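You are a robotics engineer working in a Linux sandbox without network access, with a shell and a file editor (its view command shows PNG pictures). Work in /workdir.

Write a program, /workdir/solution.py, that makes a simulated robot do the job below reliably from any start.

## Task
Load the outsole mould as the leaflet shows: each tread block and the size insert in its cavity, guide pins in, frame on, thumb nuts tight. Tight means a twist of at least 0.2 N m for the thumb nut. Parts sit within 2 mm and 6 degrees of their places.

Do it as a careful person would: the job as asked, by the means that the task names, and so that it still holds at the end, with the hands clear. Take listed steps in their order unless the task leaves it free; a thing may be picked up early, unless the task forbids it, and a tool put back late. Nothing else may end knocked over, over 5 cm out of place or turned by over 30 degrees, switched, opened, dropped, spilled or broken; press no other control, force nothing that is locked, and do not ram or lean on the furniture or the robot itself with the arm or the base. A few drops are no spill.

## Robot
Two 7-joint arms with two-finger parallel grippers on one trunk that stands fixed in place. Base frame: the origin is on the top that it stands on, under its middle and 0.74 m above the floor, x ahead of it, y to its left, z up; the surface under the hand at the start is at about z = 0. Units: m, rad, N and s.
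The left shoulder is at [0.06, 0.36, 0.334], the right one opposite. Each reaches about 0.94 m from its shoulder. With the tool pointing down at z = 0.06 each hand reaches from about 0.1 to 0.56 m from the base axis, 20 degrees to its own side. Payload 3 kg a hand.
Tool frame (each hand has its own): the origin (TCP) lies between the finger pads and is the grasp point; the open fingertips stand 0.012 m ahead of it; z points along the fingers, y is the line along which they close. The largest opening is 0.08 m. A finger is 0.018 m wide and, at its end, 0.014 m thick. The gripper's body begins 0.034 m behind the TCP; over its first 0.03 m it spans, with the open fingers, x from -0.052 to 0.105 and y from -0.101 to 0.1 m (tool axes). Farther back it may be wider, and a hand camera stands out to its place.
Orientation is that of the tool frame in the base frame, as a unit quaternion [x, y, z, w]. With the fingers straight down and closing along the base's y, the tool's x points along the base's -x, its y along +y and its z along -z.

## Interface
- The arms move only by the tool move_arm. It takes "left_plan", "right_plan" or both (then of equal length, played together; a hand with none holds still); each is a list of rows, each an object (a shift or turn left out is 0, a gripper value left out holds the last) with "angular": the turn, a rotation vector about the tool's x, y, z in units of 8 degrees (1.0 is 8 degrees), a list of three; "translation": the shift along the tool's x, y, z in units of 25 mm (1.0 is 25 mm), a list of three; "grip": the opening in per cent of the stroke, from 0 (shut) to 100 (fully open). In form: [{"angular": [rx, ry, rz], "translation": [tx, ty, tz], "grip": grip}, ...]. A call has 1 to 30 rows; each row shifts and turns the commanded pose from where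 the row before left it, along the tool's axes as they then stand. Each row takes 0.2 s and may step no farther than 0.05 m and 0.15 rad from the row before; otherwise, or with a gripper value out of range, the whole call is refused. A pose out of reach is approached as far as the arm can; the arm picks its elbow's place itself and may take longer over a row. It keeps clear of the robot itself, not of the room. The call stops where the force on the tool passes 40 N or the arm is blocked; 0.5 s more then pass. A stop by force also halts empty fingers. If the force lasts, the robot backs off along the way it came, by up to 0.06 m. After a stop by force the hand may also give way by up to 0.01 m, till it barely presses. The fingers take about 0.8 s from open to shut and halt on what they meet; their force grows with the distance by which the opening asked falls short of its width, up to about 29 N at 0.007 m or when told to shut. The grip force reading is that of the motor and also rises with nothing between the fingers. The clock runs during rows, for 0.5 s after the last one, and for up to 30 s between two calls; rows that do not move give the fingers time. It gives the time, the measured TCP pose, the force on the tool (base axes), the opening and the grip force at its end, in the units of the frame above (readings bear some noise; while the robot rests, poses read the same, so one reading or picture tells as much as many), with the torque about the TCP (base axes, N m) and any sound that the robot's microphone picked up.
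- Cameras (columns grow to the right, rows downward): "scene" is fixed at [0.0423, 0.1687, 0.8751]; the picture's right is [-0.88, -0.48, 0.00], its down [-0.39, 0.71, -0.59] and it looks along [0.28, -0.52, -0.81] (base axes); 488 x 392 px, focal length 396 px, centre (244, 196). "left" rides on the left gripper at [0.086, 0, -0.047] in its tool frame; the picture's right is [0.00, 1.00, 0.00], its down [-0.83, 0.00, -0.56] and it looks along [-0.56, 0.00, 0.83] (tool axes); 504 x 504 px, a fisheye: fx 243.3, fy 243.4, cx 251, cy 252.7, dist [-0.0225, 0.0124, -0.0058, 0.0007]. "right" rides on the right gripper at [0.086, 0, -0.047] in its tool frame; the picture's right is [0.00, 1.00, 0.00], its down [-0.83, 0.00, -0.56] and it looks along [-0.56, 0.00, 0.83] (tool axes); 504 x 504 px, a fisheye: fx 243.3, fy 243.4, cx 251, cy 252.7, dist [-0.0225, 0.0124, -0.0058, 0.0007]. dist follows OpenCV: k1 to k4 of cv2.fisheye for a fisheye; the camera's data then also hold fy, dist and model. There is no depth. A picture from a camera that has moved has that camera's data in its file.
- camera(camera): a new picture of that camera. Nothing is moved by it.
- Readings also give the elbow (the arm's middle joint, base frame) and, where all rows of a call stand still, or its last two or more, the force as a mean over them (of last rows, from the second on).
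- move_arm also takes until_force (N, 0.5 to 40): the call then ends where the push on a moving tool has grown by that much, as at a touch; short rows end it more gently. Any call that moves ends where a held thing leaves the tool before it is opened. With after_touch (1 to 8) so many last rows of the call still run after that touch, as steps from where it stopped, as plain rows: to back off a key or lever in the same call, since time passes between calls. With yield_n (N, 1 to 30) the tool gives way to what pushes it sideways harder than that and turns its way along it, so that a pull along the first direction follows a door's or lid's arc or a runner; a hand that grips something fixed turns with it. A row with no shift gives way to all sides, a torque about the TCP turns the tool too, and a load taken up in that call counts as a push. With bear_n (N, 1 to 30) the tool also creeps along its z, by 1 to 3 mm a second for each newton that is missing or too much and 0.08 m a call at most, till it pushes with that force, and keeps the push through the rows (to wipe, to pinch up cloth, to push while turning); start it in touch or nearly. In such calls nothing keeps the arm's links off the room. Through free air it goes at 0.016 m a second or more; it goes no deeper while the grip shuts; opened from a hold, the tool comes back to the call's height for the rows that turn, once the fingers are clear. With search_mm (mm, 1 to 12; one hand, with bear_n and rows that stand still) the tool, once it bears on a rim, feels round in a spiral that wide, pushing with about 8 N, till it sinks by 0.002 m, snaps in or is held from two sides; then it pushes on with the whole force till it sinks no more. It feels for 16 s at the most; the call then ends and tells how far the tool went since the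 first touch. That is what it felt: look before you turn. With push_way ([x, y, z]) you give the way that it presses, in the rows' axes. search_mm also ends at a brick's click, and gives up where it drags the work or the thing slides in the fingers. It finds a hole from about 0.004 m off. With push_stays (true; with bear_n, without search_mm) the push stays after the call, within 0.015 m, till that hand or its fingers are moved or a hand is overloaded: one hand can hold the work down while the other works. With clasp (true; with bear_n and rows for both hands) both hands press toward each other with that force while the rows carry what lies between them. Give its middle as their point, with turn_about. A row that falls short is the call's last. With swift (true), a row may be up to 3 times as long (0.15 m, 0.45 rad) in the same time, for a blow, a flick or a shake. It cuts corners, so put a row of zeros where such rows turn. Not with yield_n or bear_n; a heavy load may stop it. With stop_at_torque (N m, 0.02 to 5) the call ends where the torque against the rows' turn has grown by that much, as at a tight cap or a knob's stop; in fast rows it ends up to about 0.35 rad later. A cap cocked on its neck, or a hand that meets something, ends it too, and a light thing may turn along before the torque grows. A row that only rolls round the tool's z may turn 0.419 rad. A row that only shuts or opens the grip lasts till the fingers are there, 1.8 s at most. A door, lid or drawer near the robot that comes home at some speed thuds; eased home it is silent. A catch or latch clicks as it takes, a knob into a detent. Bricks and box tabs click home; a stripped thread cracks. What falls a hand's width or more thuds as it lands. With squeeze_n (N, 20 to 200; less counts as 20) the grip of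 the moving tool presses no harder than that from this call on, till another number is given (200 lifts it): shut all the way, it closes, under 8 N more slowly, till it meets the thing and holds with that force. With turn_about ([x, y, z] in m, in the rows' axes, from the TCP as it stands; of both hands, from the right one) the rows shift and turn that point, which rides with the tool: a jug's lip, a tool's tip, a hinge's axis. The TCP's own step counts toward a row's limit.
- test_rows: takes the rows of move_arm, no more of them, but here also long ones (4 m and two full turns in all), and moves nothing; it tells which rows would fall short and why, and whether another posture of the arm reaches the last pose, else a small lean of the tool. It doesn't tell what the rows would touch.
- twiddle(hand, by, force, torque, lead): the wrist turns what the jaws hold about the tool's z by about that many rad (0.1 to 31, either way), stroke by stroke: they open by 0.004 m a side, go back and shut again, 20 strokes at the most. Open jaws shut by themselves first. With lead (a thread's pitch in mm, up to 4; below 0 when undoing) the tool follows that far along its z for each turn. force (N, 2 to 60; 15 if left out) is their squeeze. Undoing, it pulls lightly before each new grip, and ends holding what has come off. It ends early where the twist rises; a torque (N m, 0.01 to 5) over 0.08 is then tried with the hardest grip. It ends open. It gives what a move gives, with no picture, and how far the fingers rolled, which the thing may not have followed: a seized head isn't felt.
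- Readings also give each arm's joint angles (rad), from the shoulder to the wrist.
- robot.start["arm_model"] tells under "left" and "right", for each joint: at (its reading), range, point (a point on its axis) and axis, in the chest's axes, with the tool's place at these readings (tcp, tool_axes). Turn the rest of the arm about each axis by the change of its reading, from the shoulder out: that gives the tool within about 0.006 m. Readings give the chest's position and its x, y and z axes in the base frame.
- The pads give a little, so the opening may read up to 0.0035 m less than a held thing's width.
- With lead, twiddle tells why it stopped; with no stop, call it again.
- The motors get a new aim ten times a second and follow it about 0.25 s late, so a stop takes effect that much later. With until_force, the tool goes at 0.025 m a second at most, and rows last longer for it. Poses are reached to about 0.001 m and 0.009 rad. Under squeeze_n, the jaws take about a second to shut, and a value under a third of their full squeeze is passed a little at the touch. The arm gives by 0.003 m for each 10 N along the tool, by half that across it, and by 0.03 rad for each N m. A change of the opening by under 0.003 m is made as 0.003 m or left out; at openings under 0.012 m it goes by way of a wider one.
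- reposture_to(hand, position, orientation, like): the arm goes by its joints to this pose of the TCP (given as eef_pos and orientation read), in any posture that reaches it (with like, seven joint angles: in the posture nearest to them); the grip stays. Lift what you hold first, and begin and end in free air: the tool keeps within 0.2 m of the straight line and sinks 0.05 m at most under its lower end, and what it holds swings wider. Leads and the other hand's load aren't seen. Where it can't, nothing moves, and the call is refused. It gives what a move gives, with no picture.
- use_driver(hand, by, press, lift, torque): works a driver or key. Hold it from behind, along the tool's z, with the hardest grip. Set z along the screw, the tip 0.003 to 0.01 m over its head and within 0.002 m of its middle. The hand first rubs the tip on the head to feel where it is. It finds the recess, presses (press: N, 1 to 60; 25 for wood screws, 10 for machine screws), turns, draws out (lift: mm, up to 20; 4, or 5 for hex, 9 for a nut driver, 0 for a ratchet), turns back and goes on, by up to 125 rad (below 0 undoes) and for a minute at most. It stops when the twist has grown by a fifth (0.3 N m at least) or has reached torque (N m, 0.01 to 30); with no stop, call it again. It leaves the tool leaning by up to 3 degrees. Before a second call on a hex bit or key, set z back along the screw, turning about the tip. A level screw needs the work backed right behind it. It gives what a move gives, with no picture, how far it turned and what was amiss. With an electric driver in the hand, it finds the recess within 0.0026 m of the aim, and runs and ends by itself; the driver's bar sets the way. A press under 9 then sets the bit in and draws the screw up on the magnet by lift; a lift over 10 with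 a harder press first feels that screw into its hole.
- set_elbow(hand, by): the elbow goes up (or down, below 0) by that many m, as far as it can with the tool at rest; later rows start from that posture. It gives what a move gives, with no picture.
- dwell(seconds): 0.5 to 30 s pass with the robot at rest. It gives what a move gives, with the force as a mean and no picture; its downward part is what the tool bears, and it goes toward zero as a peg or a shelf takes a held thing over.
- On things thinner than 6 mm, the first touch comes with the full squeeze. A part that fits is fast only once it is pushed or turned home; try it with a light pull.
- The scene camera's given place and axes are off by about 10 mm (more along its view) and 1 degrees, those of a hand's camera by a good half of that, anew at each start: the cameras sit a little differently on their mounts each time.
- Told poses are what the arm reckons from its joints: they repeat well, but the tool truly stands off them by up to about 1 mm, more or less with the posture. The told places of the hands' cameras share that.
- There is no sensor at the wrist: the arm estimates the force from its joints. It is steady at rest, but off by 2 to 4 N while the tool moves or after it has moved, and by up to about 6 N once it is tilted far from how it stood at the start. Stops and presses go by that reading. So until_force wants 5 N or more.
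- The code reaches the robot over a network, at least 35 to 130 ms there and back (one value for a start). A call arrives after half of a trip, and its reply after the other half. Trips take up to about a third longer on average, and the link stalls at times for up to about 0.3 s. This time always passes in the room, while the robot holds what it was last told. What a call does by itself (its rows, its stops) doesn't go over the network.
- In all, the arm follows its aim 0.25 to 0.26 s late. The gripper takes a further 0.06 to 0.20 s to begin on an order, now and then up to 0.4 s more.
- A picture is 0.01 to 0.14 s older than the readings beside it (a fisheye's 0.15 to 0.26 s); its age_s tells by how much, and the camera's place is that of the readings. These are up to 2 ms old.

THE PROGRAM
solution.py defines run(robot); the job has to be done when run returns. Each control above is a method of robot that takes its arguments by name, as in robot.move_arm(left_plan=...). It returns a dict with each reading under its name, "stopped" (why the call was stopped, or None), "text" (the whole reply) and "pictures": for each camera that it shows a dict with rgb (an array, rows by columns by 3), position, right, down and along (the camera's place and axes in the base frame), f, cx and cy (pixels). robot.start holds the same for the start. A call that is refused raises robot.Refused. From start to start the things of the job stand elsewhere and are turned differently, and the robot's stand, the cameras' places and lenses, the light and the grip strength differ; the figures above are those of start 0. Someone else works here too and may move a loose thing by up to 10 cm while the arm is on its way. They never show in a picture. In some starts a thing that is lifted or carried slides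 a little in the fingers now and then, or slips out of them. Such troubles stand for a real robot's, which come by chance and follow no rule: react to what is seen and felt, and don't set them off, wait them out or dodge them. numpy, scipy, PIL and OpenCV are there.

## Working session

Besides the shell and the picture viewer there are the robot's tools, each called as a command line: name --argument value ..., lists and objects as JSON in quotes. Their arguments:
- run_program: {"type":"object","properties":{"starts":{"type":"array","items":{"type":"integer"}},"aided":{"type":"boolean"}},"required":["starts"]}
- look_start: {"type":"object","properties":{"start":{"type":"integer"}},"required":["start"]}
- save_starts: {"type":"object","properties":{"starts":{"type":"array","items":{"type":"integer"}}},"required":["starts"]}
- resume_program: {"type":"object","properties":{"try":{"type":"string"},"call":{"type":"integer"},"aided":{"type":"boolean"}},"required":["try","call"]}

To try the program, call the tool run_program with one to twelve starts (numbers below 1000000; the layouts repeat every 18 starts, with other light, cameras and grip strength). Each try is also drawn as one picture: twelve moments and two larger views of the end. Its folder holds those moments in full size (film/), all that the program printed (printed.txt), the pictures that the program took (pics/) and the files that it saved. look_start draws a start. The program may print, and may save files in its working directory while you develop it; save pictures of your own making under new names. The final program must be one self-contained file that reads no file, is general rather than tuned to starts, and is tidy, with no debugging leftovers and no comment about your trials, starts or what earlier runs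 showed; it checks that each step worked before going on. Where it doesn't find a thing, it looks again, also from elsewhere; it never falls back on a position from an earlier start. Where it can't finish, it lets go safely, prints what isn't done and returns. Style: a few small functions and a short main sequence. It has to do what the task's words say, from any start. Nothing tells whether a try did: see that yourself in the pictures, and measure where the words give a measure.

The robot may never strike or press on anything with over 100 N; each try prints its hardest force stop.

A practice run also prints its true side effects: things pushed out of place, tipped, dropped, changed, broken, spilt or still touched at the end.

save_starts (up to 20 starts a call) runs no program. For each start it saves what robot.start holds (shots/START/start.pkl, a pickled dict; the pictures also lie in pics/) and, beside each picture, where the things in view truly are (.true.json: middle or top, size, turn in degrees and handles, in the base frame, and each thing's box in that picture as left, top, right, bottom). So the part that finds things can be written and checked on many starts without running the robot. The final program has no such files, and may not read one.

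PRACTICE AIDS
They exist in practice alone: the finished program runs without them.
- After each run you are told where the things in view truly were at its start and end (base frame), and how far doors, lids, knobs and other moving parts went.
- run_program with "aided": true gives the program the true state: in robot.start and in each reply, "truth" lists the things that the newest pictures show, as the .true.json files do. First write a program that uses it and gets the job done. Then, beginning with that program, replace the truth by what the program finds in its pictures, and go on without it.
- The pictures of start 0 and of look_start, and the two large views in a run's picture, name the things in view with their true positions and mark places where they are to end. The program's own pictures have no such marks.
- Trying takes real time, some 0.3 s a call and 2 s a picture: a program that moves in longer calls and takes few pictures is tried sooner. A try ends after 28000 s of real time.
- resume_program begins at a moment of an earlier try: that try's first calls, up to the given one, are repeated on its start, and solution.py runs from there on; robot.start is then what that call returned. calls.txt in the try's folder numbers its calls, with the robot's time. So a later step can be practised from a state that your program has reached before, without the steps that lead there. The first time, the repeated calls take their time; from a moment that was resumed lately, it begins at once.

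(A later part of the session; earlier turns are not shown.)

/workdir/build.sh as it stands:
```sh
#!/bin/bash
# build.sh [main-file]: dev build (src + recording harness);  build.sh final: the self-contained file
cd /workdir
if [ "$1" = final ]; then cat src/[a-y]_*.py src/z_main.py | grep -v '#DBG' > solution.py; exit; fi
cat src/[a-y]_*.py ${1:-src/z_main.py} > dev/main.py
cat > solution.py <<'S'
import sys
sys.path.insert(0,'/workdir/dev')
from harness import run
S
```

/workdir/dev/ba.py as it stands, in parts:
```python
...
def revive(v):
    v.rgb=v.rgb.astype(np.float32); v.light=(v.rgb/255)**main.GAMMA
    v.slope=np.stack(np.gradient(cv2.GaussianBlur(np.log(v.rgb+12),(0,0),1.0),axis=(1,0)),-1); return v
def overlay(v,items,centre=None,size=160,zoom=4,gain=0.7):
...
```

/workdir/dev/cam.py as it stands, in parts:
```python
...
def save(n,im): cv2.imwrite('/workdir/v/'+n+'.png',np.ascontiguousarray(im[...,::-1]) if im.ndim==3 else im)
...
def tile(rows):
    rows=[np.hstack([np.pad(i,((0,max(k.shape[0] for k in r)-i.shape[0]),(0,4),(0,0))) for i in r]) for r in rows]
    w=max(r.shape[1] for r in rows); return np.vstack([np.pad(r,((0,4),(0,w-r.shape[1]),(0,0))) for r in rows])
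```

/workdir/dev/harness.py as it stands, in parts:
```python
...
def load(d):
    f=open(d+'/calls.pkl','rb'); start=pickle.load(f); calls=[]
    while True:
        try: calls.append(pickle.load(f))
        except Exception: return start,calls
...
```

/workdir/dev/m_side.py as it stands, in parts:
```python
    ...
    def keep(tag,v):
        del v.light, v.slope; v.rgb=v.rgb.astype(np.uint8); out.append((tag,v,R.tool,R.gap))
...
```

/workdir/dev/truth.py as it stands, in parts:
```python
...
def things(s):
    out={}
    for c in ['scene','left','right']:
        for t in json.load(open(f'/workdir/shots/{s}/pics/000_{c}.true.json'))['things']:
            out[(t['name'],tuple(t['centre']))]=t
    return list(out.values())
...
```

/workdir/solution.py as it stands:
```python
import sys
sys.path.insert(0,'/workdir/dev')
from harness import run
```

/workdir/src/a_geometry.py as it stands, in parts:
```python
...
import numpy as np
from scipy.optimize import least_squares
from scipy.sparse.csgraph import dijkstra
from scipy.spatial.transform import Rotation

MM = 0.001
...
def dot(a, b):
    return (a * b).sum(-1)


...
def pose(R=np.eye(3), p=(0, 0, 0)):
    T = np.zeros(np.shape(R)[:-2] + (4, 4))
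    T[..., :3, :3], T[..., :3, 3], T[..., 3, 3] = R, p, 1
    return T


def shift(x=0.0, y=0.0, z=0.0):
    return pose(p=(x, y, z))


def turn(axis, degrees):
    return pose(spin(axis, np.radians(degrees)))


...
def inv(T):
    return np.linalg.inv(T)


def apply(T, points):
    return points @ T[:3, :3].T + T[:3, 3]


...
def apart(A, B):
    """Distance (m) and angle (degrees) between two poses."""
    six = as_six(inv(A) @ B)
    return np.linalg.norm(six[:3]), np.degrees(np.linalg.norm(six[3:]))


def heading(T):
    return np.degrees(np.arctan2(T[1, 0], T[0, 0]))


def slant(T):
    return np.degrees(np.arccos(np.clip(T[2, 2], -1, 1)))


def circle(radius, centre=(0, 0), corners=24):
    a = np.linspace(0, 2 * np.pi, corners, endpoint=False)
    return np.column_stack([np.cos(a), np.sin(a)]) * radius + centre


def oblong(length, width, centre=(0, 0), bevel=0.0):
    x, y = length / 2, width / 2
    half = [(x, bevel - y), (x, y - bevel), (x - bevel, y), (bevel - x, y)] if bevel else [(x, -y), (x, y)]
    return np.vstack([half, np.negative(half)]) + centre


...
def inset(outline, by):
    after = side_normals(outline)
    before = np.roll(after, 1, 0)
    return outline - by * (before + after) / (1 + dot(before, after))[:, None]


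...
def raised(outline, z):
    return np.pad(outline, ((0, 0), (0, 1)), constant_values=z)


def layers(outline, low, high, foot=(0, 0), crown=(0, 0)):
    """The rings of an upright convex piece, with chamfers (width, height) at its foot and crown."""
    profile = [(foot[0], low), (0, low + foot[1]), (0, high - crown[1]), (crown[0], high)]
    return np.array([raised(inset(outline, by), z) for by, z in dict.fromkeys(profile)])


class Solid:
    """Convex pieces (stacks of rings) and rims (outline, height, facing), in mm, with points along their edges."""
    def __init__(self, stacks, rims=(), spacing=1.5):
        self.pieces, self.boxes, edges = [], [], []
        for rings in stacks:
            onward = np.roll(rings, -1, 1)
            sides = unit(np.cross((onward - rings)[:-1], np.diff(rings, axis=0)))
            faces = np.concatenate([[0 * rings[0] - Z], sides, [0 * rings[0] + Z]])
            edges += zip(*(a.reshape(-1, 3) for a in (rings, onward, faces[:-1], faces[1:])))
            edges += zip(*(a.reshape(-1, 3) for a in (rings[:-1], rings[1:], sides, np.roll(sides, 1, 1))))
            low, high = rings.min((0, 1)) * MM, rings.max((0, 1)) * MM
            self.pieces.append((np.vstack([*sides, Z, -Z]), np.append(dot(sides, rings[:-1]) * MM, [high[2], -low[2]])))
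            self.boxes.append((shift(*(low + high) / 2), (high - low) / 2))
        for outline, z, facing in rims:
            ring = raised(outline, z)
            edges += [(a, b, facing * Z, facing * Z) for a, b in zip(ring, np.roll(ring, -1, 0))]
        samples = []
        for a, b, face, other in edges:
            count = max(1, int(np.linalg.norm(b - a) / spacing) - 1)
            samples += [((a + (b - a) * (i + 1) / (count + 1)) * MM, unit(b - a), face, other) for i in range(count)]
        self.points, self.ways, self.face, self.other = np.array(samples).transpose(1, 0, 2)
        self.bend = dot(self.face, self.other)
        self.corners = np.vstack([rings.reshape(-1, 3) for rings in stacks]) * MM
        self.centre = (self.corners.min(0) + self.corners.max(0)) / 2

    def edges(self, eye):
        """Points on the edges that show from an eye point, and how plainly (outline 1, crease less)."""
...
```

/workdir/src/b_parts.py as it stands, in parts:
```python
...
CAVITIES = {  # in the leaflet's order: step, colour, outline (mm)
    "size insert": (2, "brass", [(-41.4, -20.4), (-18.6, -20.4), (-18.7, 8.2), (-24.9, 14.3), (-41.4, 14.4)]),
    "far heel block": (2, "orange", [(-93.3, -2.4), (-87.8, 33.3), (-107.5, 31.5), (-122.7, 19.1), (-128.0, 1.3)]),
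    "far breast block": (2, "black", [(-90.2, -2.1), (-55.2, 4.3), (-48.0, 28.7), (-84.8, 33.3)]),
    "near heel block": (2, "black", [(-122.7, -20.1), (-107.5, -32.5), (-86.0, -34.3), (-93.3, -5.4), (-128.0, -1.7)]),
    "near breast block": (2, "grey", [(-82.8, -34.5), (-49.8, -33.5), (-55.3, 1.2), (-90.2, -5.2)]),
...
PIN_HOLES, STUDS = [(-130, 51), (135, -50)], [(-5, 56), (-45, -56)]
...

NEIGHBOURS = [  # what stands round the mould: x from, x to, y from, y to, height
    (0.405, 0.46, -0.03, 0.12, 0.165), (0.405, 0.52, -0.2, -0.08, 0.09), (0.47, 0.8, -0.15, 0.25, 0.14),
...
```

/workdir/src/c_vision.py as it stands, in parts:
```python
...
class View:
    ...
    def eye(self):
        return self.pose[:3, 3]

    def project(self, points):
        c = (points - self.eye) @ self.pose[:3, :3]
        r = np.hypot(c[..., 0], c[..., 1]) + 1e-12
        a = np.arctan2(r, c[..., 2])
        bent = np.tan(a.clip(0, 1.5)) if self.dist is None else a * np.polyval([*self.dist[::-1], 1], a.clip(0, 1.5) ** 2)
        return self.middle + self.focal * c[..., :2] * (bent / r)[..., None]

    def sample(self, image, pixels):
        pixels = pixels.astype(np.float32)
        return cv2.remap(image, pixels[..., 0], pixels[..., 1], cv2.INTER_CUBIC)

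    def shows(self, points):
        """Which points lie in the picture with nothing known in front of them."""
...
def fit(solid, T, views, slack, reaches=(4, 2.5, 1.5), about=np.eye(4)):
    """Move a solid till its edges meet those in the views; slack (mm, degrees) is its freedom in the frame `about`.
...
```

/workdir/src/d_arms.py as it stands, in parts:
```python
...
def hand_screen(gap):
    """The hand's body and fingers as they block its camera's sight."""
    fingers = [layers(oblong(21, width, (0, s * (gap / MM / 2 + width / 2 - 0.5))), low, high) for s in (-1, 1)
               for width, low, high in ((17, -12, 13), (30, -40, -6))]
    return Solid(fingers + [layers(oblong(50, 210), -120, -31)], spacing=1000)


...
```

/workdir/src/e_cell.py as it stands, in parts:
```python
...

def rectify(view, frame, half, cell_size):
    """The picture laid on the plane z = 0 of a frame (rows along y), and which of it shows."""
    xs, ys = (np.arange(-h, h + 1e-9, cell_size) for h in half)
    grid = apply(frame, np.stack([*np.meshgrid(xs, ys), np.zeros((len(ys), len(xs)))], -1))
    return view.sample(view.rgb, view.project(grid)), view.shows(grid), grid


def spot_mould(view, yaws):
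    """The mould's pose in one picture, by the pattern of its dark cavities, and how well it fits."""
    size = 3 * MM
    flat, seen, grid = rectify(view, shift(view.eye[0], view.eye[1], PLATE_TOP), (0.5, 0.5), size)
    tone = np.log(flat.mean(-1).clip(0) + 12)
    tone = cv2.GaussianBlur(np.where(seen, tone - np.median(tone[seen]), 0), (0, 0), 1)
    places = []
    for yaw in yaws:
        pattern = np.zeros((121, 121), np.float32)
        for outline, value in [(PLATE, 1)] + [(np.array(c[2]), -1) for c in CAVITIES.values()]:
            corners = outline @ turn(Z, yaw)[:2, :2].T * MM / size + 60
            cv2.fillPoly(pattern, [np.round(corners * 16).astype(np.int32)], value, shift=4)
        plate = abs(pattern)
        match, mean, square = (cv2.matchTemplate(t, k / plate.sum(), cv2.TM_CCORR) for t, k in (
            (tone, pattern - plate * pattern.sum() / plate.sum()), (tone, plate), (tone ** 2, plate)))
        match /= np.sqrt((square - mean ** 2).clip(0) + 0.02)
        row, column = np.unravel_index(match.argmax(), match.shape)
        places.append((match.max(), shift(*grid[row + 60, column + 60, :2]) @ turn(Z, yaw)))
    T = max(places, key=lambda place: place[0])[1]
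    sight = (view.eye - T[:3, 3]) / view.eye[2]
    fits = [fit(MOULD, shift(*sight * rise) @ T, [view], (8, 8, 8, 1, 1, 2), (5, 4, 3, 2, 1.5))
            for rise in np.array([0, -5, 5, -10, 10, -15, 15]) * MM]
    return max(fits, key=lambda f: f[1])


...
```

View /workdir/start0/pics/000_scene.png

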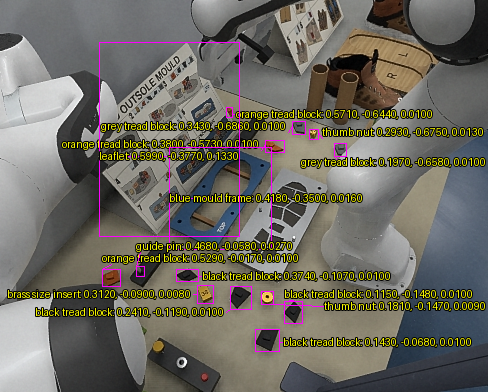

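```bash
cd /workdir && cat > dev/sv.py <<'E'
from ba import *
import harness
def survey(s):
    d=pickle.load(open(f'/workdir/runs/009_start{s}/survey.pkl','rb'))
    vs=[revive(v) for v in d['views'] if v is not None]
    for v in vs: v.screens=[(hand_screen(.08),v.tool)]
    return vs,d['mould']
def truths(s):
    import truth
    out={(t['name'],tuple(t['centre'])):t for t in truth.things(s)}
    import glob,json
    for f in glob.glob(f'/workdir/runs/009_start{s}/pics/*.true.json'):
        for t in json.load(open(f))['things']: out[(t['name'],tuple(t['centre']))]=t
    st,calls=harness.load(f'/workdir/runs/009_start{s}')
    for c in calls:
        if isinstance(c[2],dict):
            for t in c[2].get('truth',[]) or []:
                if isinstance(t,dict): out[(t['name'],tuple(t['centre']))]=t
    return list(out.values())
STARTS=[0,1,2,4,5,6,8,11,12,14,16,17]
E
cd dev && rm -f ../v/a.png && python -c "
from sv import *
vs,M=survey(8)
save('a',tile([[v.rgb.astype(np.uint8) for v in vs[:3]],[v.rgb.astype(np.uint8) for v in vs[3:]]]))
st,calls=harness.load('/workdir/runs/009_start8')
print([ (k,type(v)) for k,v in calls[-1][2].items() if 'truth' in k])
print(str(calls[-1][2].get('truth'))[:600])
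for s in STARTS: print(s,len(truths(s)))
"; ls ../runs/009_start8/pics | head
```

```text
[('truth', <class 'list'>)]
[{'name': 'orange tread block', 'centre': [0.107, -0.041, 0.01], 'size': [0.028, 0.064, 0.02], 'yaw': 26.0, 'tilt': 0, 'foot_top_z': [0.0, 0.02]}, {'name': 'black tread block', 'centre': [0.591, -0.377, 0.01], 'size': [0.037, 0.042, 0.02], 'yaw': 104.0, 'tilt': 0, 'foot_top_z': [0.0, 0.02]}, {'name': 'grey tread block', 'centre': [0.112, -0.162, 0.01], 'size': [0.034, 0.047, 0.02], 'yaw': -172.0, 'tilt': 0, 'foot_top_z': [0.0, 0.02]}, {'name': 'grey tread block', 'centre': [0.35, -0.391, 0.01], 'size': [0.037, 0.05, 0.02], 'yaw': 174.0, 'tilt': 0, 'foot_top_z': [0.0, 0.02]}, {'name': 'black tr
0 21
1 21
2 22
4 17
5 16
6 17
8 22
11 21
12 17
14 21
16 22
17 17
000_left.json
000_left.png
000_right.json
000_right.png
000_scene.json
000_scene.png
006_right.json
006_right.png
008_right.json
008_right.png
```

View /workdir/v/a.png

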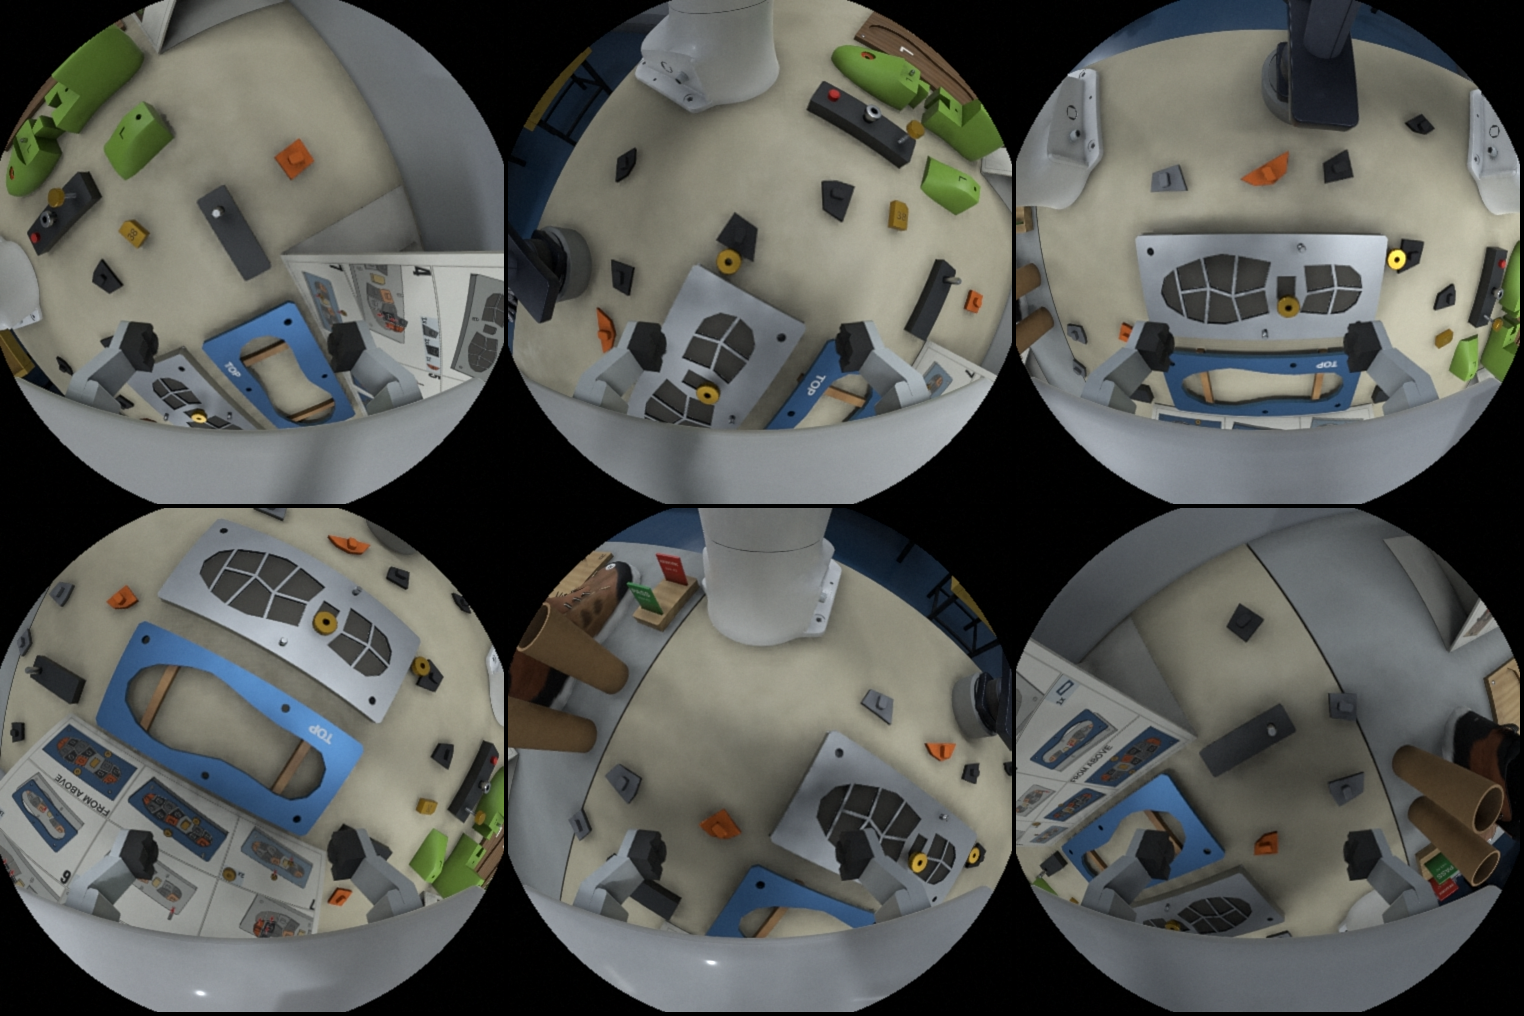

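```bash
cd /workdir && cat >> src/b_parts.py <<'E'


def rests_of(solid, is_round):
    """The poses in which a solid lies steadily on the plane z = 0 with its middle over the origin, upright first."""
    hull, rests = ConvexHull(solid.corners), {}
    for *normal, offset in hull.equations:
        normal = np.array(normal)
        foot = solid.weight - (normal @ solid.weight + offset) * normal
        if (hull.equations @ np.append(foot, 1)).max() < 1e-6:
            R = Rotation.align_vectors([-Z], [normal])[0].as_matrix()
            T = shift(z=-offset) @ pose(R)
            T[:2, 3] = -(R @ solid.centre)[:2]
            rests[round(slant(T) / 10) if is_round else tuple(np.round(normal, 1))] = T
    return sorted(rests.values(), key=slant)


class Part:
    """A loose thing: its shape, its place in the mould and where it was last seen."""

    def __init__(self, name, colour, solid, place, is_round=False):
        self.name, self.colour, self.solid, self.place, self.round = name, colour, solid, place, is_round
        self.rests = rests_of(solid, is_round)
        self.pose = None


def cavity_part(name, colour, outline):
    outline = np.array(outline)
    moments = cv2.moments(outline.astype(np.float32))
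    middle = np.array([moments["m10"], moments["m01"]]) / moments["m00"]
    body, place = inset(outline - middle, 0.4), shift(*middle * MM, 14 * MM)
    if colour == "brass":
        return Part(name, colour, Solid([layers(body, 0, 16, (1, 2))]), place)
    return Part(name, colour, Solid([layers(body, 0, 10, (2, 3.6)), layers(oblong(17, 10, bevel=2), 10, 20)]), place)


def nut(name, stud):
    solid = Solid([layers(circle(8), 0, 7), layers(circle(13.5), 7, 18)], [(circle(4.3, corners=12), 18, 1), (circle(4.3, corners=12), 0, -1)])
    return Part(name, "brass", solid, shift(*np.array(stud) * MM, 28 * MM), True)
E
python - <<'E'
import re
p='/workdir/src/a_geometry.py'
s=open(p).read()
s=s.replace("from scipy.spatial.transform","from scipy.spatial import ConvexHull\nfrom scipy.spatial.transform")
s=s.replace("""        self.centre = (self.corners.min(0) + self.corners.max(0)) / 2
""","""        self.centre = (self.corners.min(0) + self.corners.max(0)) / 2
        self.weight = np.average([T[:3, 3] for T, _ in self.boxes], 0, [half.prod() for _, half in self.boxes])
""")
open(p,'w').write(s)
E
./build.sh; cd dev; cat > t13.py <<'E'
from sv import *
import time
P=[cavity_part(n,c[1],c[2]) for n,c in CAVITIES.items()]+[nut('n',STUDS[0])]
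for p in P: print(p.name,p.place[:2,3]*1000,len(p.solid.points),[(round(slant(T)),round(apply(T,p.solid.centre)[2]*1000)) for T in p.rests])
# colours at true places
import collections
C=collections.defaultdict(list)
for s in STARTS:
    vs,M=survey(s)
    for t in truths(s):
        if not any(k in t['name'] for k in('block','insert','nut')): continue
        for v in vs:
            c=np.array(t['centre'])
            if np.linalg.norm((c-v.eye)[:2])>0.2 or not v.shows(c[None])[0]: continue
            ring=lambda r,z: v.sample(v.rgb,v.project(raised(circle(r,c[:2]),z))[None])[0]
            a=np.median(np.vstack([ring(.009,.011),ring(.006,.011)]),0); g=np.median(ring(.045,0),0)
            a,g=np.log(a+12),np.log(g+12)
            C[t['name']].append([a[0]-a[1],a[1]-a[2],a.mean(),*(g-a)])
for k,x in C.items(): print(k,len(x)); print(np.percentile(x,[0,3,50,97,100],axis=0).T)
E
python t13.py
```

```text
size insert [-30.26  -3.42] 233 [(0, 8), (63, 18), (63, 18), (90, 17), (90, 11), (90, 17), (90, 11), (90, 16), (180, 8)]
far heel block [-106.     14.52] 326 [(0, 10), (61, 13), (90, 16), (90, 17), (90, 12), (120, 10), (120, 14), (133, 12), (138, 10), (148, 12), (180, 10)]
far breast block [-70.6   16.31] 342 [(0, 10), (90, 13), (90, 16), (90, 18), (90, 15), (126, 14), (129, 10), (131, 12), (132, 11), (137, 14), (144, 12), (148, 12), (180, 10)]
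near heel block [-106.06  -17.42] 318 [(0, 10), (61, 13), (90, 14), (90, 16), (90, 11), (113, 10), (121, 14), (126, 11), (133, 10), (138, 14), (180, 10)]
near breast block [-69.12 -17.72] 339 [(0, 10), (90, 17), (90, 17), (90, 15), (90, 16), (126, 14), (129, 13), (134, 10), (139, 11), (140, 13), (142, 13), (180, 10)]
far waist block [10.66 18.13] 357 [(0, 10), (90, 18), (90, 19), (90, 16), (90, 16), (133, 13), (133, 12), (133, 12), (134, 14), (140, 13), (141, 13), (148, 11), (149, 11), (180, 10)]
far ball block [49.75 25.58] 384 [(0, 10), (90, 18), (90, 24), (90, 16), (90, 24), (90, 16), (126, 13), (131, 12), (146, 10), (147, 13), (156, 10), (180, 10)]
near waist block [ 11.57 -21.63] 390 [(0, 10), (90, 21), (90, 18), (90, 17), (90, 17), (128, 14), (135, 12), (139, 14), (141, 11), (144, 12), (151, 12), (153, 11), (180, 10)]
near ball block [ 47.43 -24.54] 382 [(0, 10), (90, 24), (90, 16), (90, 20), (90, 16), (123, 13), (128, 12), (148, 11), (150, 13), (157, 10), (180, 10)]
far front block [82.77 20.74] 358 [(0, 10), (61, 14), (90, 21), (90, 20), (90, 15), (90, 13), (114, 12), (122, 13), (150, 12), (153, 11), (180, 10)]
near front block [ 83.78 -18.95] 350 [(0, 10), (90, 18), (90, 16), (90, 15), (90, 18), (127, 13), (130, 13), (134, 11), (134, 13), (136, 12), (146, 12), (150, 10), (180, 10)]
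toe block [112.73   5.54] 375 [(0, 10), (61, 13), (90, 13), (90, 13), (90, 11), (117, 12), (120, 11), (124, 11), (137, 12), (140, 12), (141, 12), (160, 11), (180, 10)]
n [-5. 56.] 336 [(0, 9), (52, 12), (90, 13), (180, 9)]
orange tread block 43
[[ 0.57  0.57  0.63  0.69  0.71]
 [ 0.53  0.57  0.65  0.74  0.78]
 [ 3.94  3.97  4.35  4.53  4.58]
 [-0.07 -0.04  0.04  0.12  0.19]
 [ 0.51  0.57  0.62  0.71  0.79]
 [ 1.03  1.06  1.17  1.25  1.32]]
grey tread block 48
[[-0.08 -0.08 -0.03  0.02  0.03]
 [-0.07 -0.06 -0.03  0.02  0.03]
 [ 3.99  4.11  4.53  4.84  4.85]
 [ 0.41  0.44  0.52  0.68  0.73]
 [ 0.37  0.38  0.46  0.61  0.67]
 [ 0.22  0.23  0.3   0.48  0.51]]
black tread block 71
[[-0.06 -0.05 -0.02  0.06  0.06]
 [-0.07 -0.05 -0.02  0.04  0.05]
 [ 3.45  3.55  3.79  4.07  4.18]
 [ 1.03  1.1   1.22  1.32  1.34]
 [ 0.99  1.07  1.18  1.27  1.29]
 [ 0.85  0.93  1.03  1.13  1.15]]
brass size insert 20
[[ 0.12  0.15  0.2   0.27  0.29]
 [ 0.76  0.77  0.82  0.92  0.92]
 [ 4.1   4.19  4.54  5.02  5.12]
 [-0.55 -0.49  0.08  0.32  0.35]
 [-0.48 -0.36  0.26  0.5   0.53]
 [ 0.19  0.37  0.96  1.2   1.23]]
thumb nut 38
[[-0.    0.    0.2   0.27  0.3 ]
 [ 0.27  0.37  0.85  1.05  1.06]
 [ 3.38  3.52  4.52  5.33  5.41]
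 [-0.52 -0.51 -0.    1.15  1.28]
 [-0.48 -0.42  0.26  1.35  1.38]
 [-0.    0.02  0.99  1.97  2.02]]
left instep block 2
[[-0.25 -0.25 -0.24 -0.23 -0.23]
 [ 0.67  0.68  0.69  0.7   0.7 ]
 [ 4.52  4.52  4.54  4.57  4.57]
 [ 0.1   0.1   0.13  0.15  0.16]
 [ 0.02  0.02  0.03  0.04  0.04]
 [ 0.23  0.23  0.24  0.26  0.26]]
```

```bash
cd /workdir && cat >> src/c_vision.py <<'E'


def rectify(view, frame, half, cell_size):
    """The picture laid on the plane z = 0 of a frame (rows along y), which of it shows, and the plane's points."""
    xs, ys = (np.arange(-h, h + 1e-9, cell_size) for h in half)
    grid = apply(frame, np.stack([*np.meshgrid(xs, ys), np.zeros((len(ys), len(xs)))], -1))
    return view.sample(view.rgb, view.project(grid)), view.shows(grid), grid


def patches(view, point, half):
    """The colours and middles of the part-sized patches round a point, on the level of that point."""
    size = 1.5 * MM
    flat, seen, grid = rectify(view, shift(*point), (half + 0.04, half + 0.04), size)
    red, green, blue = cv2.GaussianBlur(np.log(flat.clip(0) + 12), (0, 0), 0.7).transpose(2, 0, 1)
    darker = cv2.morphologyEx(red, cv2.MORPH_BLACKHAT, np.ones((35, 35)))
    warm, yellow = red - green, green - blue
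    plain = (abs(warm) < 0.2) & (abs(yellow) < 0.25)
    masks = {"brass": (yellow > 0.5) & (abs(warm - 0.2) < 0.22), "orange": (yellow > 0.35) & (warm > 0.45),
             "black": plain & (darker > 0.85), "grey": plain & (darker > 0.22) & (darker < 0.9)}
    found = []
    for colour, mask in masks.items():
        mask = cv2.morphologyEx((mask & seen).astype(np.uint8), cv2.MORPH_CLOSE, np.ones((3, 3)))
        if colour == "brass":
            mask = binary_fill_holes(mask).astype(np.uint8)
        depth = cv2.GaussianBlur(cv2.distanceTransform(mask, cv2.DIST_L2, 5), (0, 0), 1.5) * size
        peaks = (depth == cv2.dilate(depth, np.ones((15, 15)))) & (depth > 4.5 * MM) & (depth < 24 * MM)
        for peak in grid[peaks]:
            near = (np.linalg.norm(grid - peak, axis=-1) < 0.026) & (depth > 3 * MM)
            if abs(peak - point).max() < half:
                found.append((colour, np.average(grid[near], 0, depth[near])))
    return found


def trace(solid, T, view, reach):
    """The level shift of a pose, up to reach, that lays its edges best on the view's, and how well they lie."""
    _, pixels, normals, weight = view.edges(solid, T)
    if len(weight) < 12:
        return 0.0, T
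    steps = np.linspace(-reach, reach, 9)
    shifts = np.array([(x, y, 0) for x in steps for y in steps])
    moved = pixels + (view.project(T[:3, 3] + shifts) - view.project(T[:3, 3]))[:, None]
    slope = view.slope[moved[..., 1].round().astype(int).clip(0, len(view.slope) - 1),
                       moved[..., 0].round().astype(int).clip(0, view.slope.shape[1] - 1)]
    across = np.linalg.norm(dot(slope, normals[:, None]), axis=-1)
    along = np.linalg.norm(dot(slope, normals[:, None, ::-1] * [1, -1]), axis=-1)
    scores = np.sqrt((across - along).clip(0)) @ weight / weight.sum()
    return scores.max(), shift(*shifts[scores.argmax()]) @ T


def recognise(parts, point, view, rests=slice(1)):
    """The part and the resting pose that best explain the patch at a point: share of the edges met, part, pose."""
    guesses = []
    for part in parts:
        for rest in part.rests[slice(None) if part.round else rests]:
            yaws = [0] if part.round and slant(rest) % 179 < 1 else range(0, 360, 12)
            middle = apply(rest, part.solid.centre)[2]
            ground = point[2] - 10 * MM
            at = view.eye + (point - view.eye) * (view.eye[2] - ground - middle) / (view.eye[2] - point[2])
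            guesses += [(*trace(part.solid, shift(at[0], at[1], ground) @ turn(Z, yaw) @ rest, view, 6 * MM), part) for yaw in yaws]
    guesses.sort(key=lambda guess: -guess[0])
    return sorted(((*settle(part, T, [view])[::-1], part) for _, T, part in guesses[:6]), key=lambda f: -f[0])


def settle(part, T, views, slack=(3, 3, 0.7, 0.5, 0.5, 6), **options):
    """Fit a part with its freedom given in level axes through its middle."""
    return fit(part.solid, T, views, slack, about=inv(T) @ shift(*apply(T, part.solid.centre)), **options)
E
python - <<'E'
p='/workdir/src/e_cell.py'
s=open(p).read()
a=s.index("def rectify"); b=s.index("def spot_mould")
open(p,'w').write(s[:a]+s[b:])
p='/workdir/src/a_geometry.py'
s=open(p).read()
s=s.replace("from scipy.optimize","from scipy.ndimage import binary_fill_holes\nfrom scipy.optimize")
open(p,'w').write(s)
E
./build.sh; cd dev; cat > t14.py <<'E'
from sv import *
import time,sys
P=[cavity_part(n,c[1],c[2]) for n,c in CAVITIES.items()]+[nut('n',STUDS[0])]
for s in map(int,sys.argv[1:]):
    vs,M=survey(s); tr=[t for t in truths(s) if any(k in t['name'] for k in('tread','insert','nut'))]
    t0=time.time(); seeds=[]
    for i,v in enumerate(vs):
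        for c,p in patches(v,v.eye*[1,1,0]+[0,0,.01],0.24):
            u=apply(inv(M),p)
            if abs(u[0])<0.41 and -0.27<u[1]<0.44: seeds.append((np.linalg.norm(p-v.eye),c,p,i))
    seeds.sort(key=lambda x:x[0]); keep=[]
    for d,c,p,i in seeds:
        u=apply(inv(M),p)
        if c!='brass' and abs(u[0])<.15 and abs(u[1])<.07: continue
        if all(np.linalg.norm(p-k[2])>0.015 or c!=k[1] for k in keep): keep.append((d,c,p,i))
    t1=time.time(); print('start',s,len(seeds),len(keep),round(t1-t0,1)); hit=set()
    for d,c,p,i in keep:
        r=recognise([q for q in P if q.colour==c],p,vs[i]); sh,T,part=r[0]
        alt=next((x for x in r if x[2] is not part or apart(x[1],T)[1]>20),(0,0,P[0]))
        ce=apply(T,part.solid.centre); k=np.argmin([np.linalg.norm(ce[:2]-t['centre'][:2]) for t in tr]); t=tr[k]; e=np.linalg.norm(ce-t['centre'])*1000
        if e<20 and c in t['name'].replace('thumb','brass'): hit.add(k)
        if e<20 or sh>0.3: print(f"  {c:6} {(apply(inv(M),p)[:2]*1000).round()} d{d:.2f} {part.name:18} {sh:.2f} alt {alt[0]:.2f} sl {slant(T):.0f}",*([f"| {t['name'][:8]} {np.array(t['size'][:2])*1000} tilt {t['tilt']} e {e:.1f} dyaw {(heading(T)-t['yaw'])%360:.1f}"] if e<20 else ['FALSE']))
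    print('  missed',[(t['name'],t['centre']) for k,t in enumerate(tr) if k not in hit],len(tr),round(time.time()-t1,1))
E
python t14.py 0 8
```

```text
start 0 150 81 1.7
  grey   [295. 235.] d0.27 near breast block  0.53 alt 0.46 sl 0 FALSE
  grey   [305. -47.] d0.27 far front block    0.85 alt 0.43 sl 0 | grey tre [34. 47.] tilt 0 e 2.1 dyaw 0.2
  grey   [254. 225.] d0.28 far front block    0.36 alt 0.35 sl 0 FALSE
  grey   [-298.  232.] d0.28 near breast block  0.56 alt 0.43 sl 0 FALSE
  black  [-279.  225.] d0.28 far ball block     0.46 alt 0.42 sl 0 FALSE
  orange [290. 327.] d0.28 far heel block     0.80 alt 0.49 sl 0 | orange t [39. 35.] tilt 0 e 1.6 dyaw 359.2
  orange [-332.  283.] d0.28 far waist block    0.88 alt 0.75 sl 0 | orange t [41. 42.] tilt 0 e 2.3 dyaw 359.7
  black  [-283. -103.] d0.28 near waist block   0.90 alt 0.57 sl 0 | black tr [43. 48.] tilt 0 e 1.3 dyaw 359.5
  brass  [-202.  -64.] d0.28 n                  0.54 alt 0.54 sl 180 | thumb nu [27. 27.] tilt 0 e 1.6 dyaw 334.8
  black  [-228.   -6.] d0.28 far ball block     0.86 alt 0.51 sl 0 | black tr [41. 47.] tilt 0 e 1.2 dyaw 0.1
  grey   [-248.  223.] d0.28 near ball block    0.38 alt 0.38 sl 0 FALSE
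  grey   [226. 226.] d0.28 near ball block    0.37 alt 0.35 sl 0 FALSE
  grey   [-228.  222.] d0.29 far front block    0.38 alt 0.38 sl 0 FALSE
  grey   [158. -36.] d0.29 far front block    0.33 alt 0.30 sl 0 FALSE
  black  [-204. -128.] d0.29 far breast block   0.89 alt 0.64 sl 0 | black tr [41. 34.] tilt 0 e 1.4 dyaw 359.7
  grey   [-165.  -53.] d0.29 near ball block    0.34 alt 0.33 sl 0 FALSE
  grey   [222. 330.] d0.29 far front block    0.33 alt 0.33 sl 0 FALSE
  grey   [-111.   87.] d0.30 near ball block    0.40 alt 0.38 sl 0 FALSE
  grey   [ 297. -177.] d0.30 near breast block  0.89 alt 0.59 sl 0 | grey tre [39. 35.] tilt 0 e 2.1 dyaw 359.5
  brass  [323.  47.] d0.30 n                  0.72 alt 0.57 sl 90 | thumb nu [27. 27.] tilt 90 e 2.8 dyaw 2.1
  black  [176. 274.] d0.30 near heel block    0.55 alt 0.55 sl 0 FALSE
  brass  [-260.   67.] d0.30 size insert        0.84 alt 0.66 sl 0 | brass si [22. 34.] tilt 0 e 1.4 dyaw 359.0
  grey   [-178.  293.] d0.30 far front block    0.37 alt 0.31 sl 0 FALSE
  black  [ 165. -163.] d0.30 near front block   0.86 alt 0.65 sl 0 | black tr [37. 42.] tilt 0 e 1.3 dyaw 359.2
  grey   [ 66. 258.] d0.30 far front block    0.42 alt 0.35 sl 0 FALSE
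  grey   [157.  39.] d0.30 far front block    0.31 alt 0.27 sl 0 FALSE
  orange [222. 137.] d0.31 toe block          0.83 alt 0.43 sl 0 | orange t [28. 64.] tilt 0 e 2.3 dyaw 360.0
  grey   [ 389. -120.] d0.31 far front block    0.44 alt 0.39 sl 0 FALSE
  grey   [-159.   40.] d0.31 far front block    0.32 alt 0.30 sl 0 FALSE
  black  [-395.  -33.] d0.31 near front block   0.46 alt 0.46 sl 0 FALSE
  grey   [157. 281.] d0.31 far front block    0.61 alt 0.56 sl 0 FALSE
  black  [-241.  130.] d0.31 near heel block    0.84 alt 0.64 sl 0 | black tr [41. 31.] tilt 0 e 2.2 dyaw 359.5
  grey   [392.  -1.] d0.31 far front block    0.44 alt 0.42 sl 0 FALSE
  grey   [ 68. 273.] d0.31 near ball block    0.41 alt 0.39 sl 0 FALSE
  black  [-395.  -15.] d0.31 near heel block    0.33 alt 0.32 sl 0 FALSE
  black  [152. 283.] d0.31 near waist block   0.58 alt 0.57 sl 0 FALSE
  grey   [ 389. -137.] d0.31 far front block    0.43 alt 0.37 sl 0 FALSE
  black  [-395.    1.] d0.31 near heel block    0.33 alt 0.29 sl 0 FALSE
  grey   [344. 107.] d0.31 far front block    0.56 alt 0.54 sl 0 | grey tre [37. 50.] tilt 0 e 2.8 dyaw 2.7
  grey   [ 41. 296.] d0.32 near ball block    0.56 alt 0.56 sl 0 FALSE
  grey   [141. 281.] d0.32 near ball block    0.55 alt 0.55 sl 0 FALSE
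  grey   [-85. 286.] d0.32 near breast block  0.58 alt 0.53 sl 0 FALSE
  black  [-401.   28.] d0.32 far ball block     0.46 alt 0.43 sl 0 FALSE
  grey   [ -2. 311.] d0.32 near ball block    0.57 alt 0.56 sl 0 FALSE
  grey   [392. 103.] d0.32 near ball block    0.39 alt 0.39 sl 0 FALSE
  grey   [141. 334.] d0.32 far front block    0.49 alt 0.33 sl 0 FALSE
  grey   [-102.  293.] d0.33 near breast block  0.49 alt 0.48 sl 0 FALSE
  grey   [-117.  282.] d0.33 near ball block    0.58 alt 0.52 sl 0 FALSE
  grey   [-371. -203.] d0.33 near ball block    0.36 alt 0.35 sl 0 FALSE
  grey   [393.  78.] d0.33 far front block    0.42 alt 0.38 sl 0 FALSE
  grey   [108. 284.] d0.34 far front block    0.57 alt 0.55 sl 0 FALSE
  grey   [-140.  287.] d0.34 far front block    0.60 alt 0.49 sl 0 FALSE
  grey   [-371. -221.] d0.34 far front block    0.40 alt 0.38 sl 0 FALSE
  black  [-408.   83.] d0.34 near heel block    0.44 alt 0.43 sl 0 FALSE
  grey   [-101.  345.] d0.35 near ball block    0.42 alt 0.41 sl 0 FALSE
  grey   [-337. -261.] d0.35 far front block    0.61 alt 0.55 sl 0 FALSE
  brass  [-71. 359.] d0.36 n                  0.60 alt 0.58 sl 52 FALSE
  grey   [ 93. 360.] d0.36 far front block    0.52 alt 0.51 sl 0 FALSE
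  grey   [213. 243.] d0.36 far front block    0.35 alt 0.31 sl 0 FALSE
  black  [191. 283.] d0.36 near heel block    0.57 alt 0.53 sl 0 FALSE
  black  [225. 224.] d0.36 near waist block   0.53 alt 0.51 sl 0 FALSE
  black  [-228.  225.] d0.36 far breast block   0.52 alt 0.50 sl 0 FALSE
  grey   [ 398. -260.] d0.37 near breast block  0.40 alt 0.38 sl 0 FALSE
  grey   [ -57. -194.] d0.37 near breast block  0.35 alt 0.34 sl 0 FALSE
  grey   [-102.  409.] d0.37 near breast block  0.32 alt 0.31 sl 0 FALSE
  grey   [-80. 377.] d0.37 near ball block    0.49 alt 0.48 sl 0 FALSE
  grey   [-151.   58.] d0.37 far front block    0.43 alt 0.38 sl 0 FALSE
  grey   [152.  56.] d0.37 near breast block  0.43 alt 0.37 sl 0 FALSE
  grey   [203. 295.] d0.37 near ball block    0.56 alt 0.51 sl 0 FALSE
  grey   [124.  73.] d0.37 near breast block  0.38 alt 0.37 sl 0 FALSE
  grey   [106. 438.] d0.38 near breast block  0.45 alt 0.39 sl 0 FALSE
  grey   [218. 305.] d0.39 far front block    0.56 alt 0.54 sl 0 FALSE
  grey   [ -43. -220.] d0.39 far front block    0.34 alt 0.30 sl 0 FALSE
  grey   [-87.  77.] d0.39 near breast block  0.43 alt 0.39 sl 0 FALSE
  black  [221. 319.] d0.39 far ball block     0.59 alt 0.56 sl 0 FALSE
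  missed [] 14 34.6
start 8 191 90 2.0
  black  [-203.  -43.] d0.27 near waist block   0.84 alt 0.49 sl 0 | black tr [43. 48.] tilt 0 e 1.2 dyaw 359.7
  grey   [-164.  -16.] d0.27 far front block    0.40 alt 0.40 sl 0 | thumb nu [27. 27.] tilt 9 e 17.1 dyaw 119.2
  brass  [-174.  -40.] d0.27 n                  0.62 alt 0.59 sl 0 | thumb nu [27. 27.] tilt 9 e 2.7 dyaw 214.0
  grey   [-161.  -58.] d0.27 near breast block  0.40 alt 0.36 sl 0 | thumb nu [27. 27.] tilt 9 e 16.0 dyaw 23.6
  grey   [159.  20.] d0.27 far front block    0.30 alt 0.13 sl 0 FALSE
  grey   [160.  44.] d0.27 far front block    0.30 alt 0.13 sl 0 FALSE
  grey   [158. -30.] d0.27 far front block    0.31 alt 0.12 sl 0 FALSE
  orange [  -9. -138.] d0.28 toe block          0.86 alt 0.44 sl 0 | orange t [28. 64.] tilt 0 e 0.7 dyaw 0.3
  orange [208.  86.] d0.28 far heel block     0.79 alt 0.53 sl 0 | orange t [39. 35.] tilt 0 e 1.8 dyaw 0.1
  grey   [-303.  228.] d0.28 near breast block  0.52 alt 0.50 sl 0 FALSE
  grey   [300. 223.] d0.28 near breast block  0.52 alt 0.51 sl 0 FALSE
  black  [-282.  227.] d0.28 far ball block     0.42 alt 0.41 sl 0 FALSE
  grey   [ 32. -74.] d0.28 far front block    0.30 alt 0.13 sl 0 FALSE
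  grey   [259. 221.] d0.28 near ball block    0.42 alt 0.39 sl 0 FALSE
  orange [-302.  326.] d0.28 far waist block    0.89 alt 0.81 sl 0 | orange t [41. 42.] tilt 0 e 0.3 dyaw 359.5
  grey   [-54. -76.] d0.28 far front block    0.32 alt 0.27 sl 0 FALSE
  grey   [-235.  224.] d0.28 near ball block    0.36 alt 0.34 sl 0 FALSE
  grey   [-79. 151.] d0.29 far front block    0.45 alt 0.39 sl 0 FALSE
  grey   [228. 222.] d0.29 far front block    0.40 alt 0.40 sl 0 FALSE
  black  [-297.   31.] d0.29 far ball block     0.86 alt 0.49 sl 0 | black tr [41. 47.] tilt 0 e 1.5 dyaw 359.3
  black  [ -89. -146.] d0.29 far breast block   0.89 alt 0.63 sl 0 | black tr [41. 34.] tilt 0 e 0.2 dyaw 0.0
  black  [327. 344.] d0.29 near front block   0.90 alt 0.66 sl 0 | black tr [37. 42.] tilt 0 e 1.3 dyaw 359.6
  grey   [-206.  285.] d0.29 far front block    0.33 alt 0.30 sl 0 FALSE
  grey   [378. 200.] d0.29 near breast block  0.81 alt 0.57 sl 0 | grey tre [39. 35.] tilt 0 e 1.4 dyaw 1.0
  grey   [206. 298.] d0.29 far front block    0.30 alt 0.27 sl 0 FALSE
  grey   [ 93. -76.] d0.29 far front block    0.30 alt 0.28 sl 0 FALSE
  grey   [-99. -75.] d0.29 far front block    0.31 alt 0.24 sl 0 FALSE
  grey   [-100.   86.] d0.29 near breast block  0.39 alt 0.38 sl 0 FALSE
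  grey   [ 107. -135.] d0.30 far front block    0.91 alt 0.41 sl 0 | grey tre [34. 47.] tilt 0 e 1.5 dyaw 359.4
  grey   [113. -76.] d0.30 far front block    0.31 alt 0.28 sl 0 FALSE
  grey   [-120.   82.] d0.30 near breast block  0.38 alt 0.38 sl 0 FALSE
  grey   [-124.  170.] d0.30 near ball block    0.31 alt 0.29 sl 0 FALSE
  brass  [-35.   1.] d0.30 n                  0.69 alt 0.48 sl 0 FALSE
  grey   [326. 103.] d0.30 near breast block  0.57 alt 0.51 sl 0 | grey tre [37. 50.] tilt 0 e 7.7 dyaw 259.6
  grey   [ -25. -251.] d0.31 far front block    0.48 alt 0.44 sl 0 FALSE
  brass  [-34.  25.] d0.31 n                  0.65 alt 0.62 sl 52 FALSE
  brass  [-326.  115.] d0.31 size insert        0.90 alt 0.68 sl 0 | brass si [22. 34.] tilt 0 e 0.8 dyaw 0.2
  grey   [160. 202.] d0.31 far front block    0.34 alt 0.33 sl 0 FALSE
  black  [147. 276.] d0.32 near waist block   0.63 alt 0.62 sl 0 FALSE
  grey   [-143.  281.] d0.32 near ball block    0.50 alt 0.50 sl 0 FALSE
  brass  [-15.  15.] d0.32 n                  0.69 alt 0.65 sl 0 FALSE
  grey   [160. 174.] d0.32 far front block    0.34 alt 0.31 sl 0 FALSE
  grey   [136. 277.] d0.32 far front block    0.63 alt 0.62 sl 0 FALSE
  grey   [ 25. 302.] d0.33 far front block    0.62 alt 0.61 sl 0 FALSE
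  grey   [-140.  340.] d0.33 far front block    0.49 alt 0.45 sl 0 FALSE
  black  [220. 206.] d0.33 near front block   0.43 alt 0.42 sl 0 FALSE
  grey   [-32. 310.] d0.33 near breast block  0.58 alt 0.57 sl 0 FALSE
  black  [-212. -220.] d0.33 near heel block    0.89 alt 0.72 sl 0 | black tr [41. 31.] tilt 0 e 1.0 dyaw 359.9
  black  [-396.  -10.] d0.33 near heel block    0.35 alt 0.32 sl 0 FALSE
  grey   [-109.  276.] d0.33 far front block    0.56 alt 0.52 sl 0 FALSE
  black  [-397.  -32.] d0.33 near waist block   0.43 alt 0.41 sl 0 FALSE
  black  [-396.    6.] d0.33 near heel block    0.41 alt 0.33 sl 0 FALSE
  grey   [-122.  289.] d0.34 near ball block    0.58 alt 0.53 sl 0 FALSE
  grey   [-122.  363.] d0.34 far front block    0.53 alt 0.48 sl 0 FALSE
  grey   [ 99. 280.] d0.34 near ball block    0.62 alt 0.61 sl 0 FALSE
  grey   [117. 296.] d0.34 near breast block  0.59 alt 0.53 sl 0 FALSE
  grey   [105. 332.] d0.35 far front block    0.49 alt 0.40 sl 0 FALSE
  grey   [ 388. -126.] d0.35 near ball block    0.41 alt 0.40 sl 0 FALSE
  black  [-398.   73.] d0.35 far breast block   0.46 alt 0.44 sl 0 FALSE
  grey   [-410.   68.] d0.35 near ball block    0.54 alt 0.52 sl 0 FALSE
  grey   [-135.  417.] d0.36 far front block    0.40 alt 0.34 sl 0 FALSE
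  grey   [-85. 346.] d0.36 far front block    0.57 alt 0.49 sl 0 FALSE
  black  [-292.  209.] d0.36 near heel block    0.46 alt 0.34 sl 0 FALSE
  black  [ 400. -159.] d0.37 far breast block   0.49 alt 0.49 sl 0 FALSE
  grey   [-407.   42.] d0.37 far front block    0.47 alt 0.42 sl 0 FALSE
  brass  [-103.  356.] d0.37 n                  0.62 alt 0.58 sl 52 FALSE
  grey   [126. 439.] d0.37 far front block    0.42 alt 0.34 sl 0 FALSE
  grey   [133.  70.] d0.37 near breast block  0.42 alt 0.38 sl 0 FALSE
  grey   [185. 304.] d0.38 near ball block    0.57 alt 0.53 sl 0 FALSE
  grey   [-190.  304.] d0.38 near breast block  0.50 alt 0.48 sl 0 FALSE
  grey   [118. 362.] d0.38 near breast block  0.55 alt 0.55 sl 0 FALSE
  grey   [ -52. -260.] d0.39 near ball block    0.55 alt 0.47 sl 0 FALSE
  grey   [-105.   71.] d0.39 near breast block  0.38 alt 0.34 sl 0 FALSE
  grey   [-80. 433.] d0.39 near ball block    0.45 alt 0.44 sl 0 FALSE
  grey   [92. 71.] d0.39 near breast block  0.43 alt 0.38 sl 0 FALSE
  grey   [  -7. -248.] d0.40 far front block    0.51 alt 0.50 sl 0 FALSE
  grey   [-84.  71.] d0.40 near breast block  0.37 alt 0.36 sl 0 FALSE
  grey   [176. 362.] d0.40 near breast block  0.58 alt 0.55 sl 0 FALSE
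  grey   [ 67. 434.] d0.40 near breast block  0.55 alt 0.49 sl 0 FALSE
  missed [('thumb nut', [0.258, -0.018, 0.029])] 14 39.4
```

```bash
cd /workdir && python - <<'E'
p='/workdir/src/b_parts.py'
s=open(p).read()
a=s.index("def rests_of"); b=s.index("class Part")
s=s[:a]+s[b:]
s=s.replace("        self.rests = rests_of(solid, is_round)\n","")
s=s.replace("NEIGHBOURS = [","""LEAFLET = Solid([np.array([raised(oblong(420, 193), 0), raised(oblong(420, 4, (0, 40)), 265)])], spacing=5)
NEIGHBOURS = [""")
open(p,'w').write(s)
p='/workdir/src/a_geometry.py'
s=open(p).read()
s=s.replace("from scipy.spatial import ConvexHull\n","")
s=s.replace("""        self.weight = np.average([T[:3, 3] for T, _ in self.boxes], 0, [half.prod() for _, half in self.boxes])
""","")
open(p,'w').write(s)
E
./build.sh; cd dev; rm -f ../v/a.png; cat > t15.py <<'E'
from sv import *
import time
ims=[]
for s in STARTS:
    vs,M=survey(s); t0=time.time()
    fits=[fit(LEAFLET,M@shift(u,0.352),vs,(8,8,0,0,0,2),(6,4,2.5,1.5)) for u in np.arange(-0.05,0.051,0.01)]
    T,sh=max(fits,key=lambda f:f[1]); t=[t for t in truths(s) if t['name']=='leaflet'][0]
    print(s,np.array([f[1] for f in fits]),(apply(inv(M),T[:3,3])*1000).round(),(T[:2,3]-t['centre'][:2])*1000,round(heading(T),1),t['yaw'],round(time.time()-t0,1))
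    if s in(0,): ims.append([overlay(vs[i],[(LEAFLET,T)],size=504,zoom=1) for i in (0,3,5)])
save('a',tile(ims))
E
python t15.py
```

```text
0 [0.19 0.19 0.19 0.2  0.2  0.21 0.21 0.29 0.29 0.2  0.21] [ 23. 355.   0.] [0.7  2.57] -90.0 -91.0 0.5
1 [0.24 0.22 0.23 0.22 0.24 0.4  0.27 0.22 0.21 0.21 0.21] [ -1. 353.   0.] [0.73 0.12] -89.6 -90.0 0.6
2 [0.36 0.36 0.37 0.48 0.36 0.3  0.31 0.29 0.29 0.31 0.32] [-21. 355.   0.] [ 2.92 -1.32] -90.6 -90.0 0.4Traceback (most recent call last):
  File "/workdir/dev/t15.py", line 7, in <module>
    T,sh=max(fits,key=lambda f:f[1]); t=[t for t in truths(s) if t['name']=='leaflet'][0]
                                        ~~~~~~~~~~~~~~~~~~~~~~~~~~~~~~~~~~~~~~~~~~~~~~^^^
IndexError: list index out of range
```

View /workdir/v/a.png

```text
The path /workdir/v/a.png does not exist. Please provide a valid path.
```

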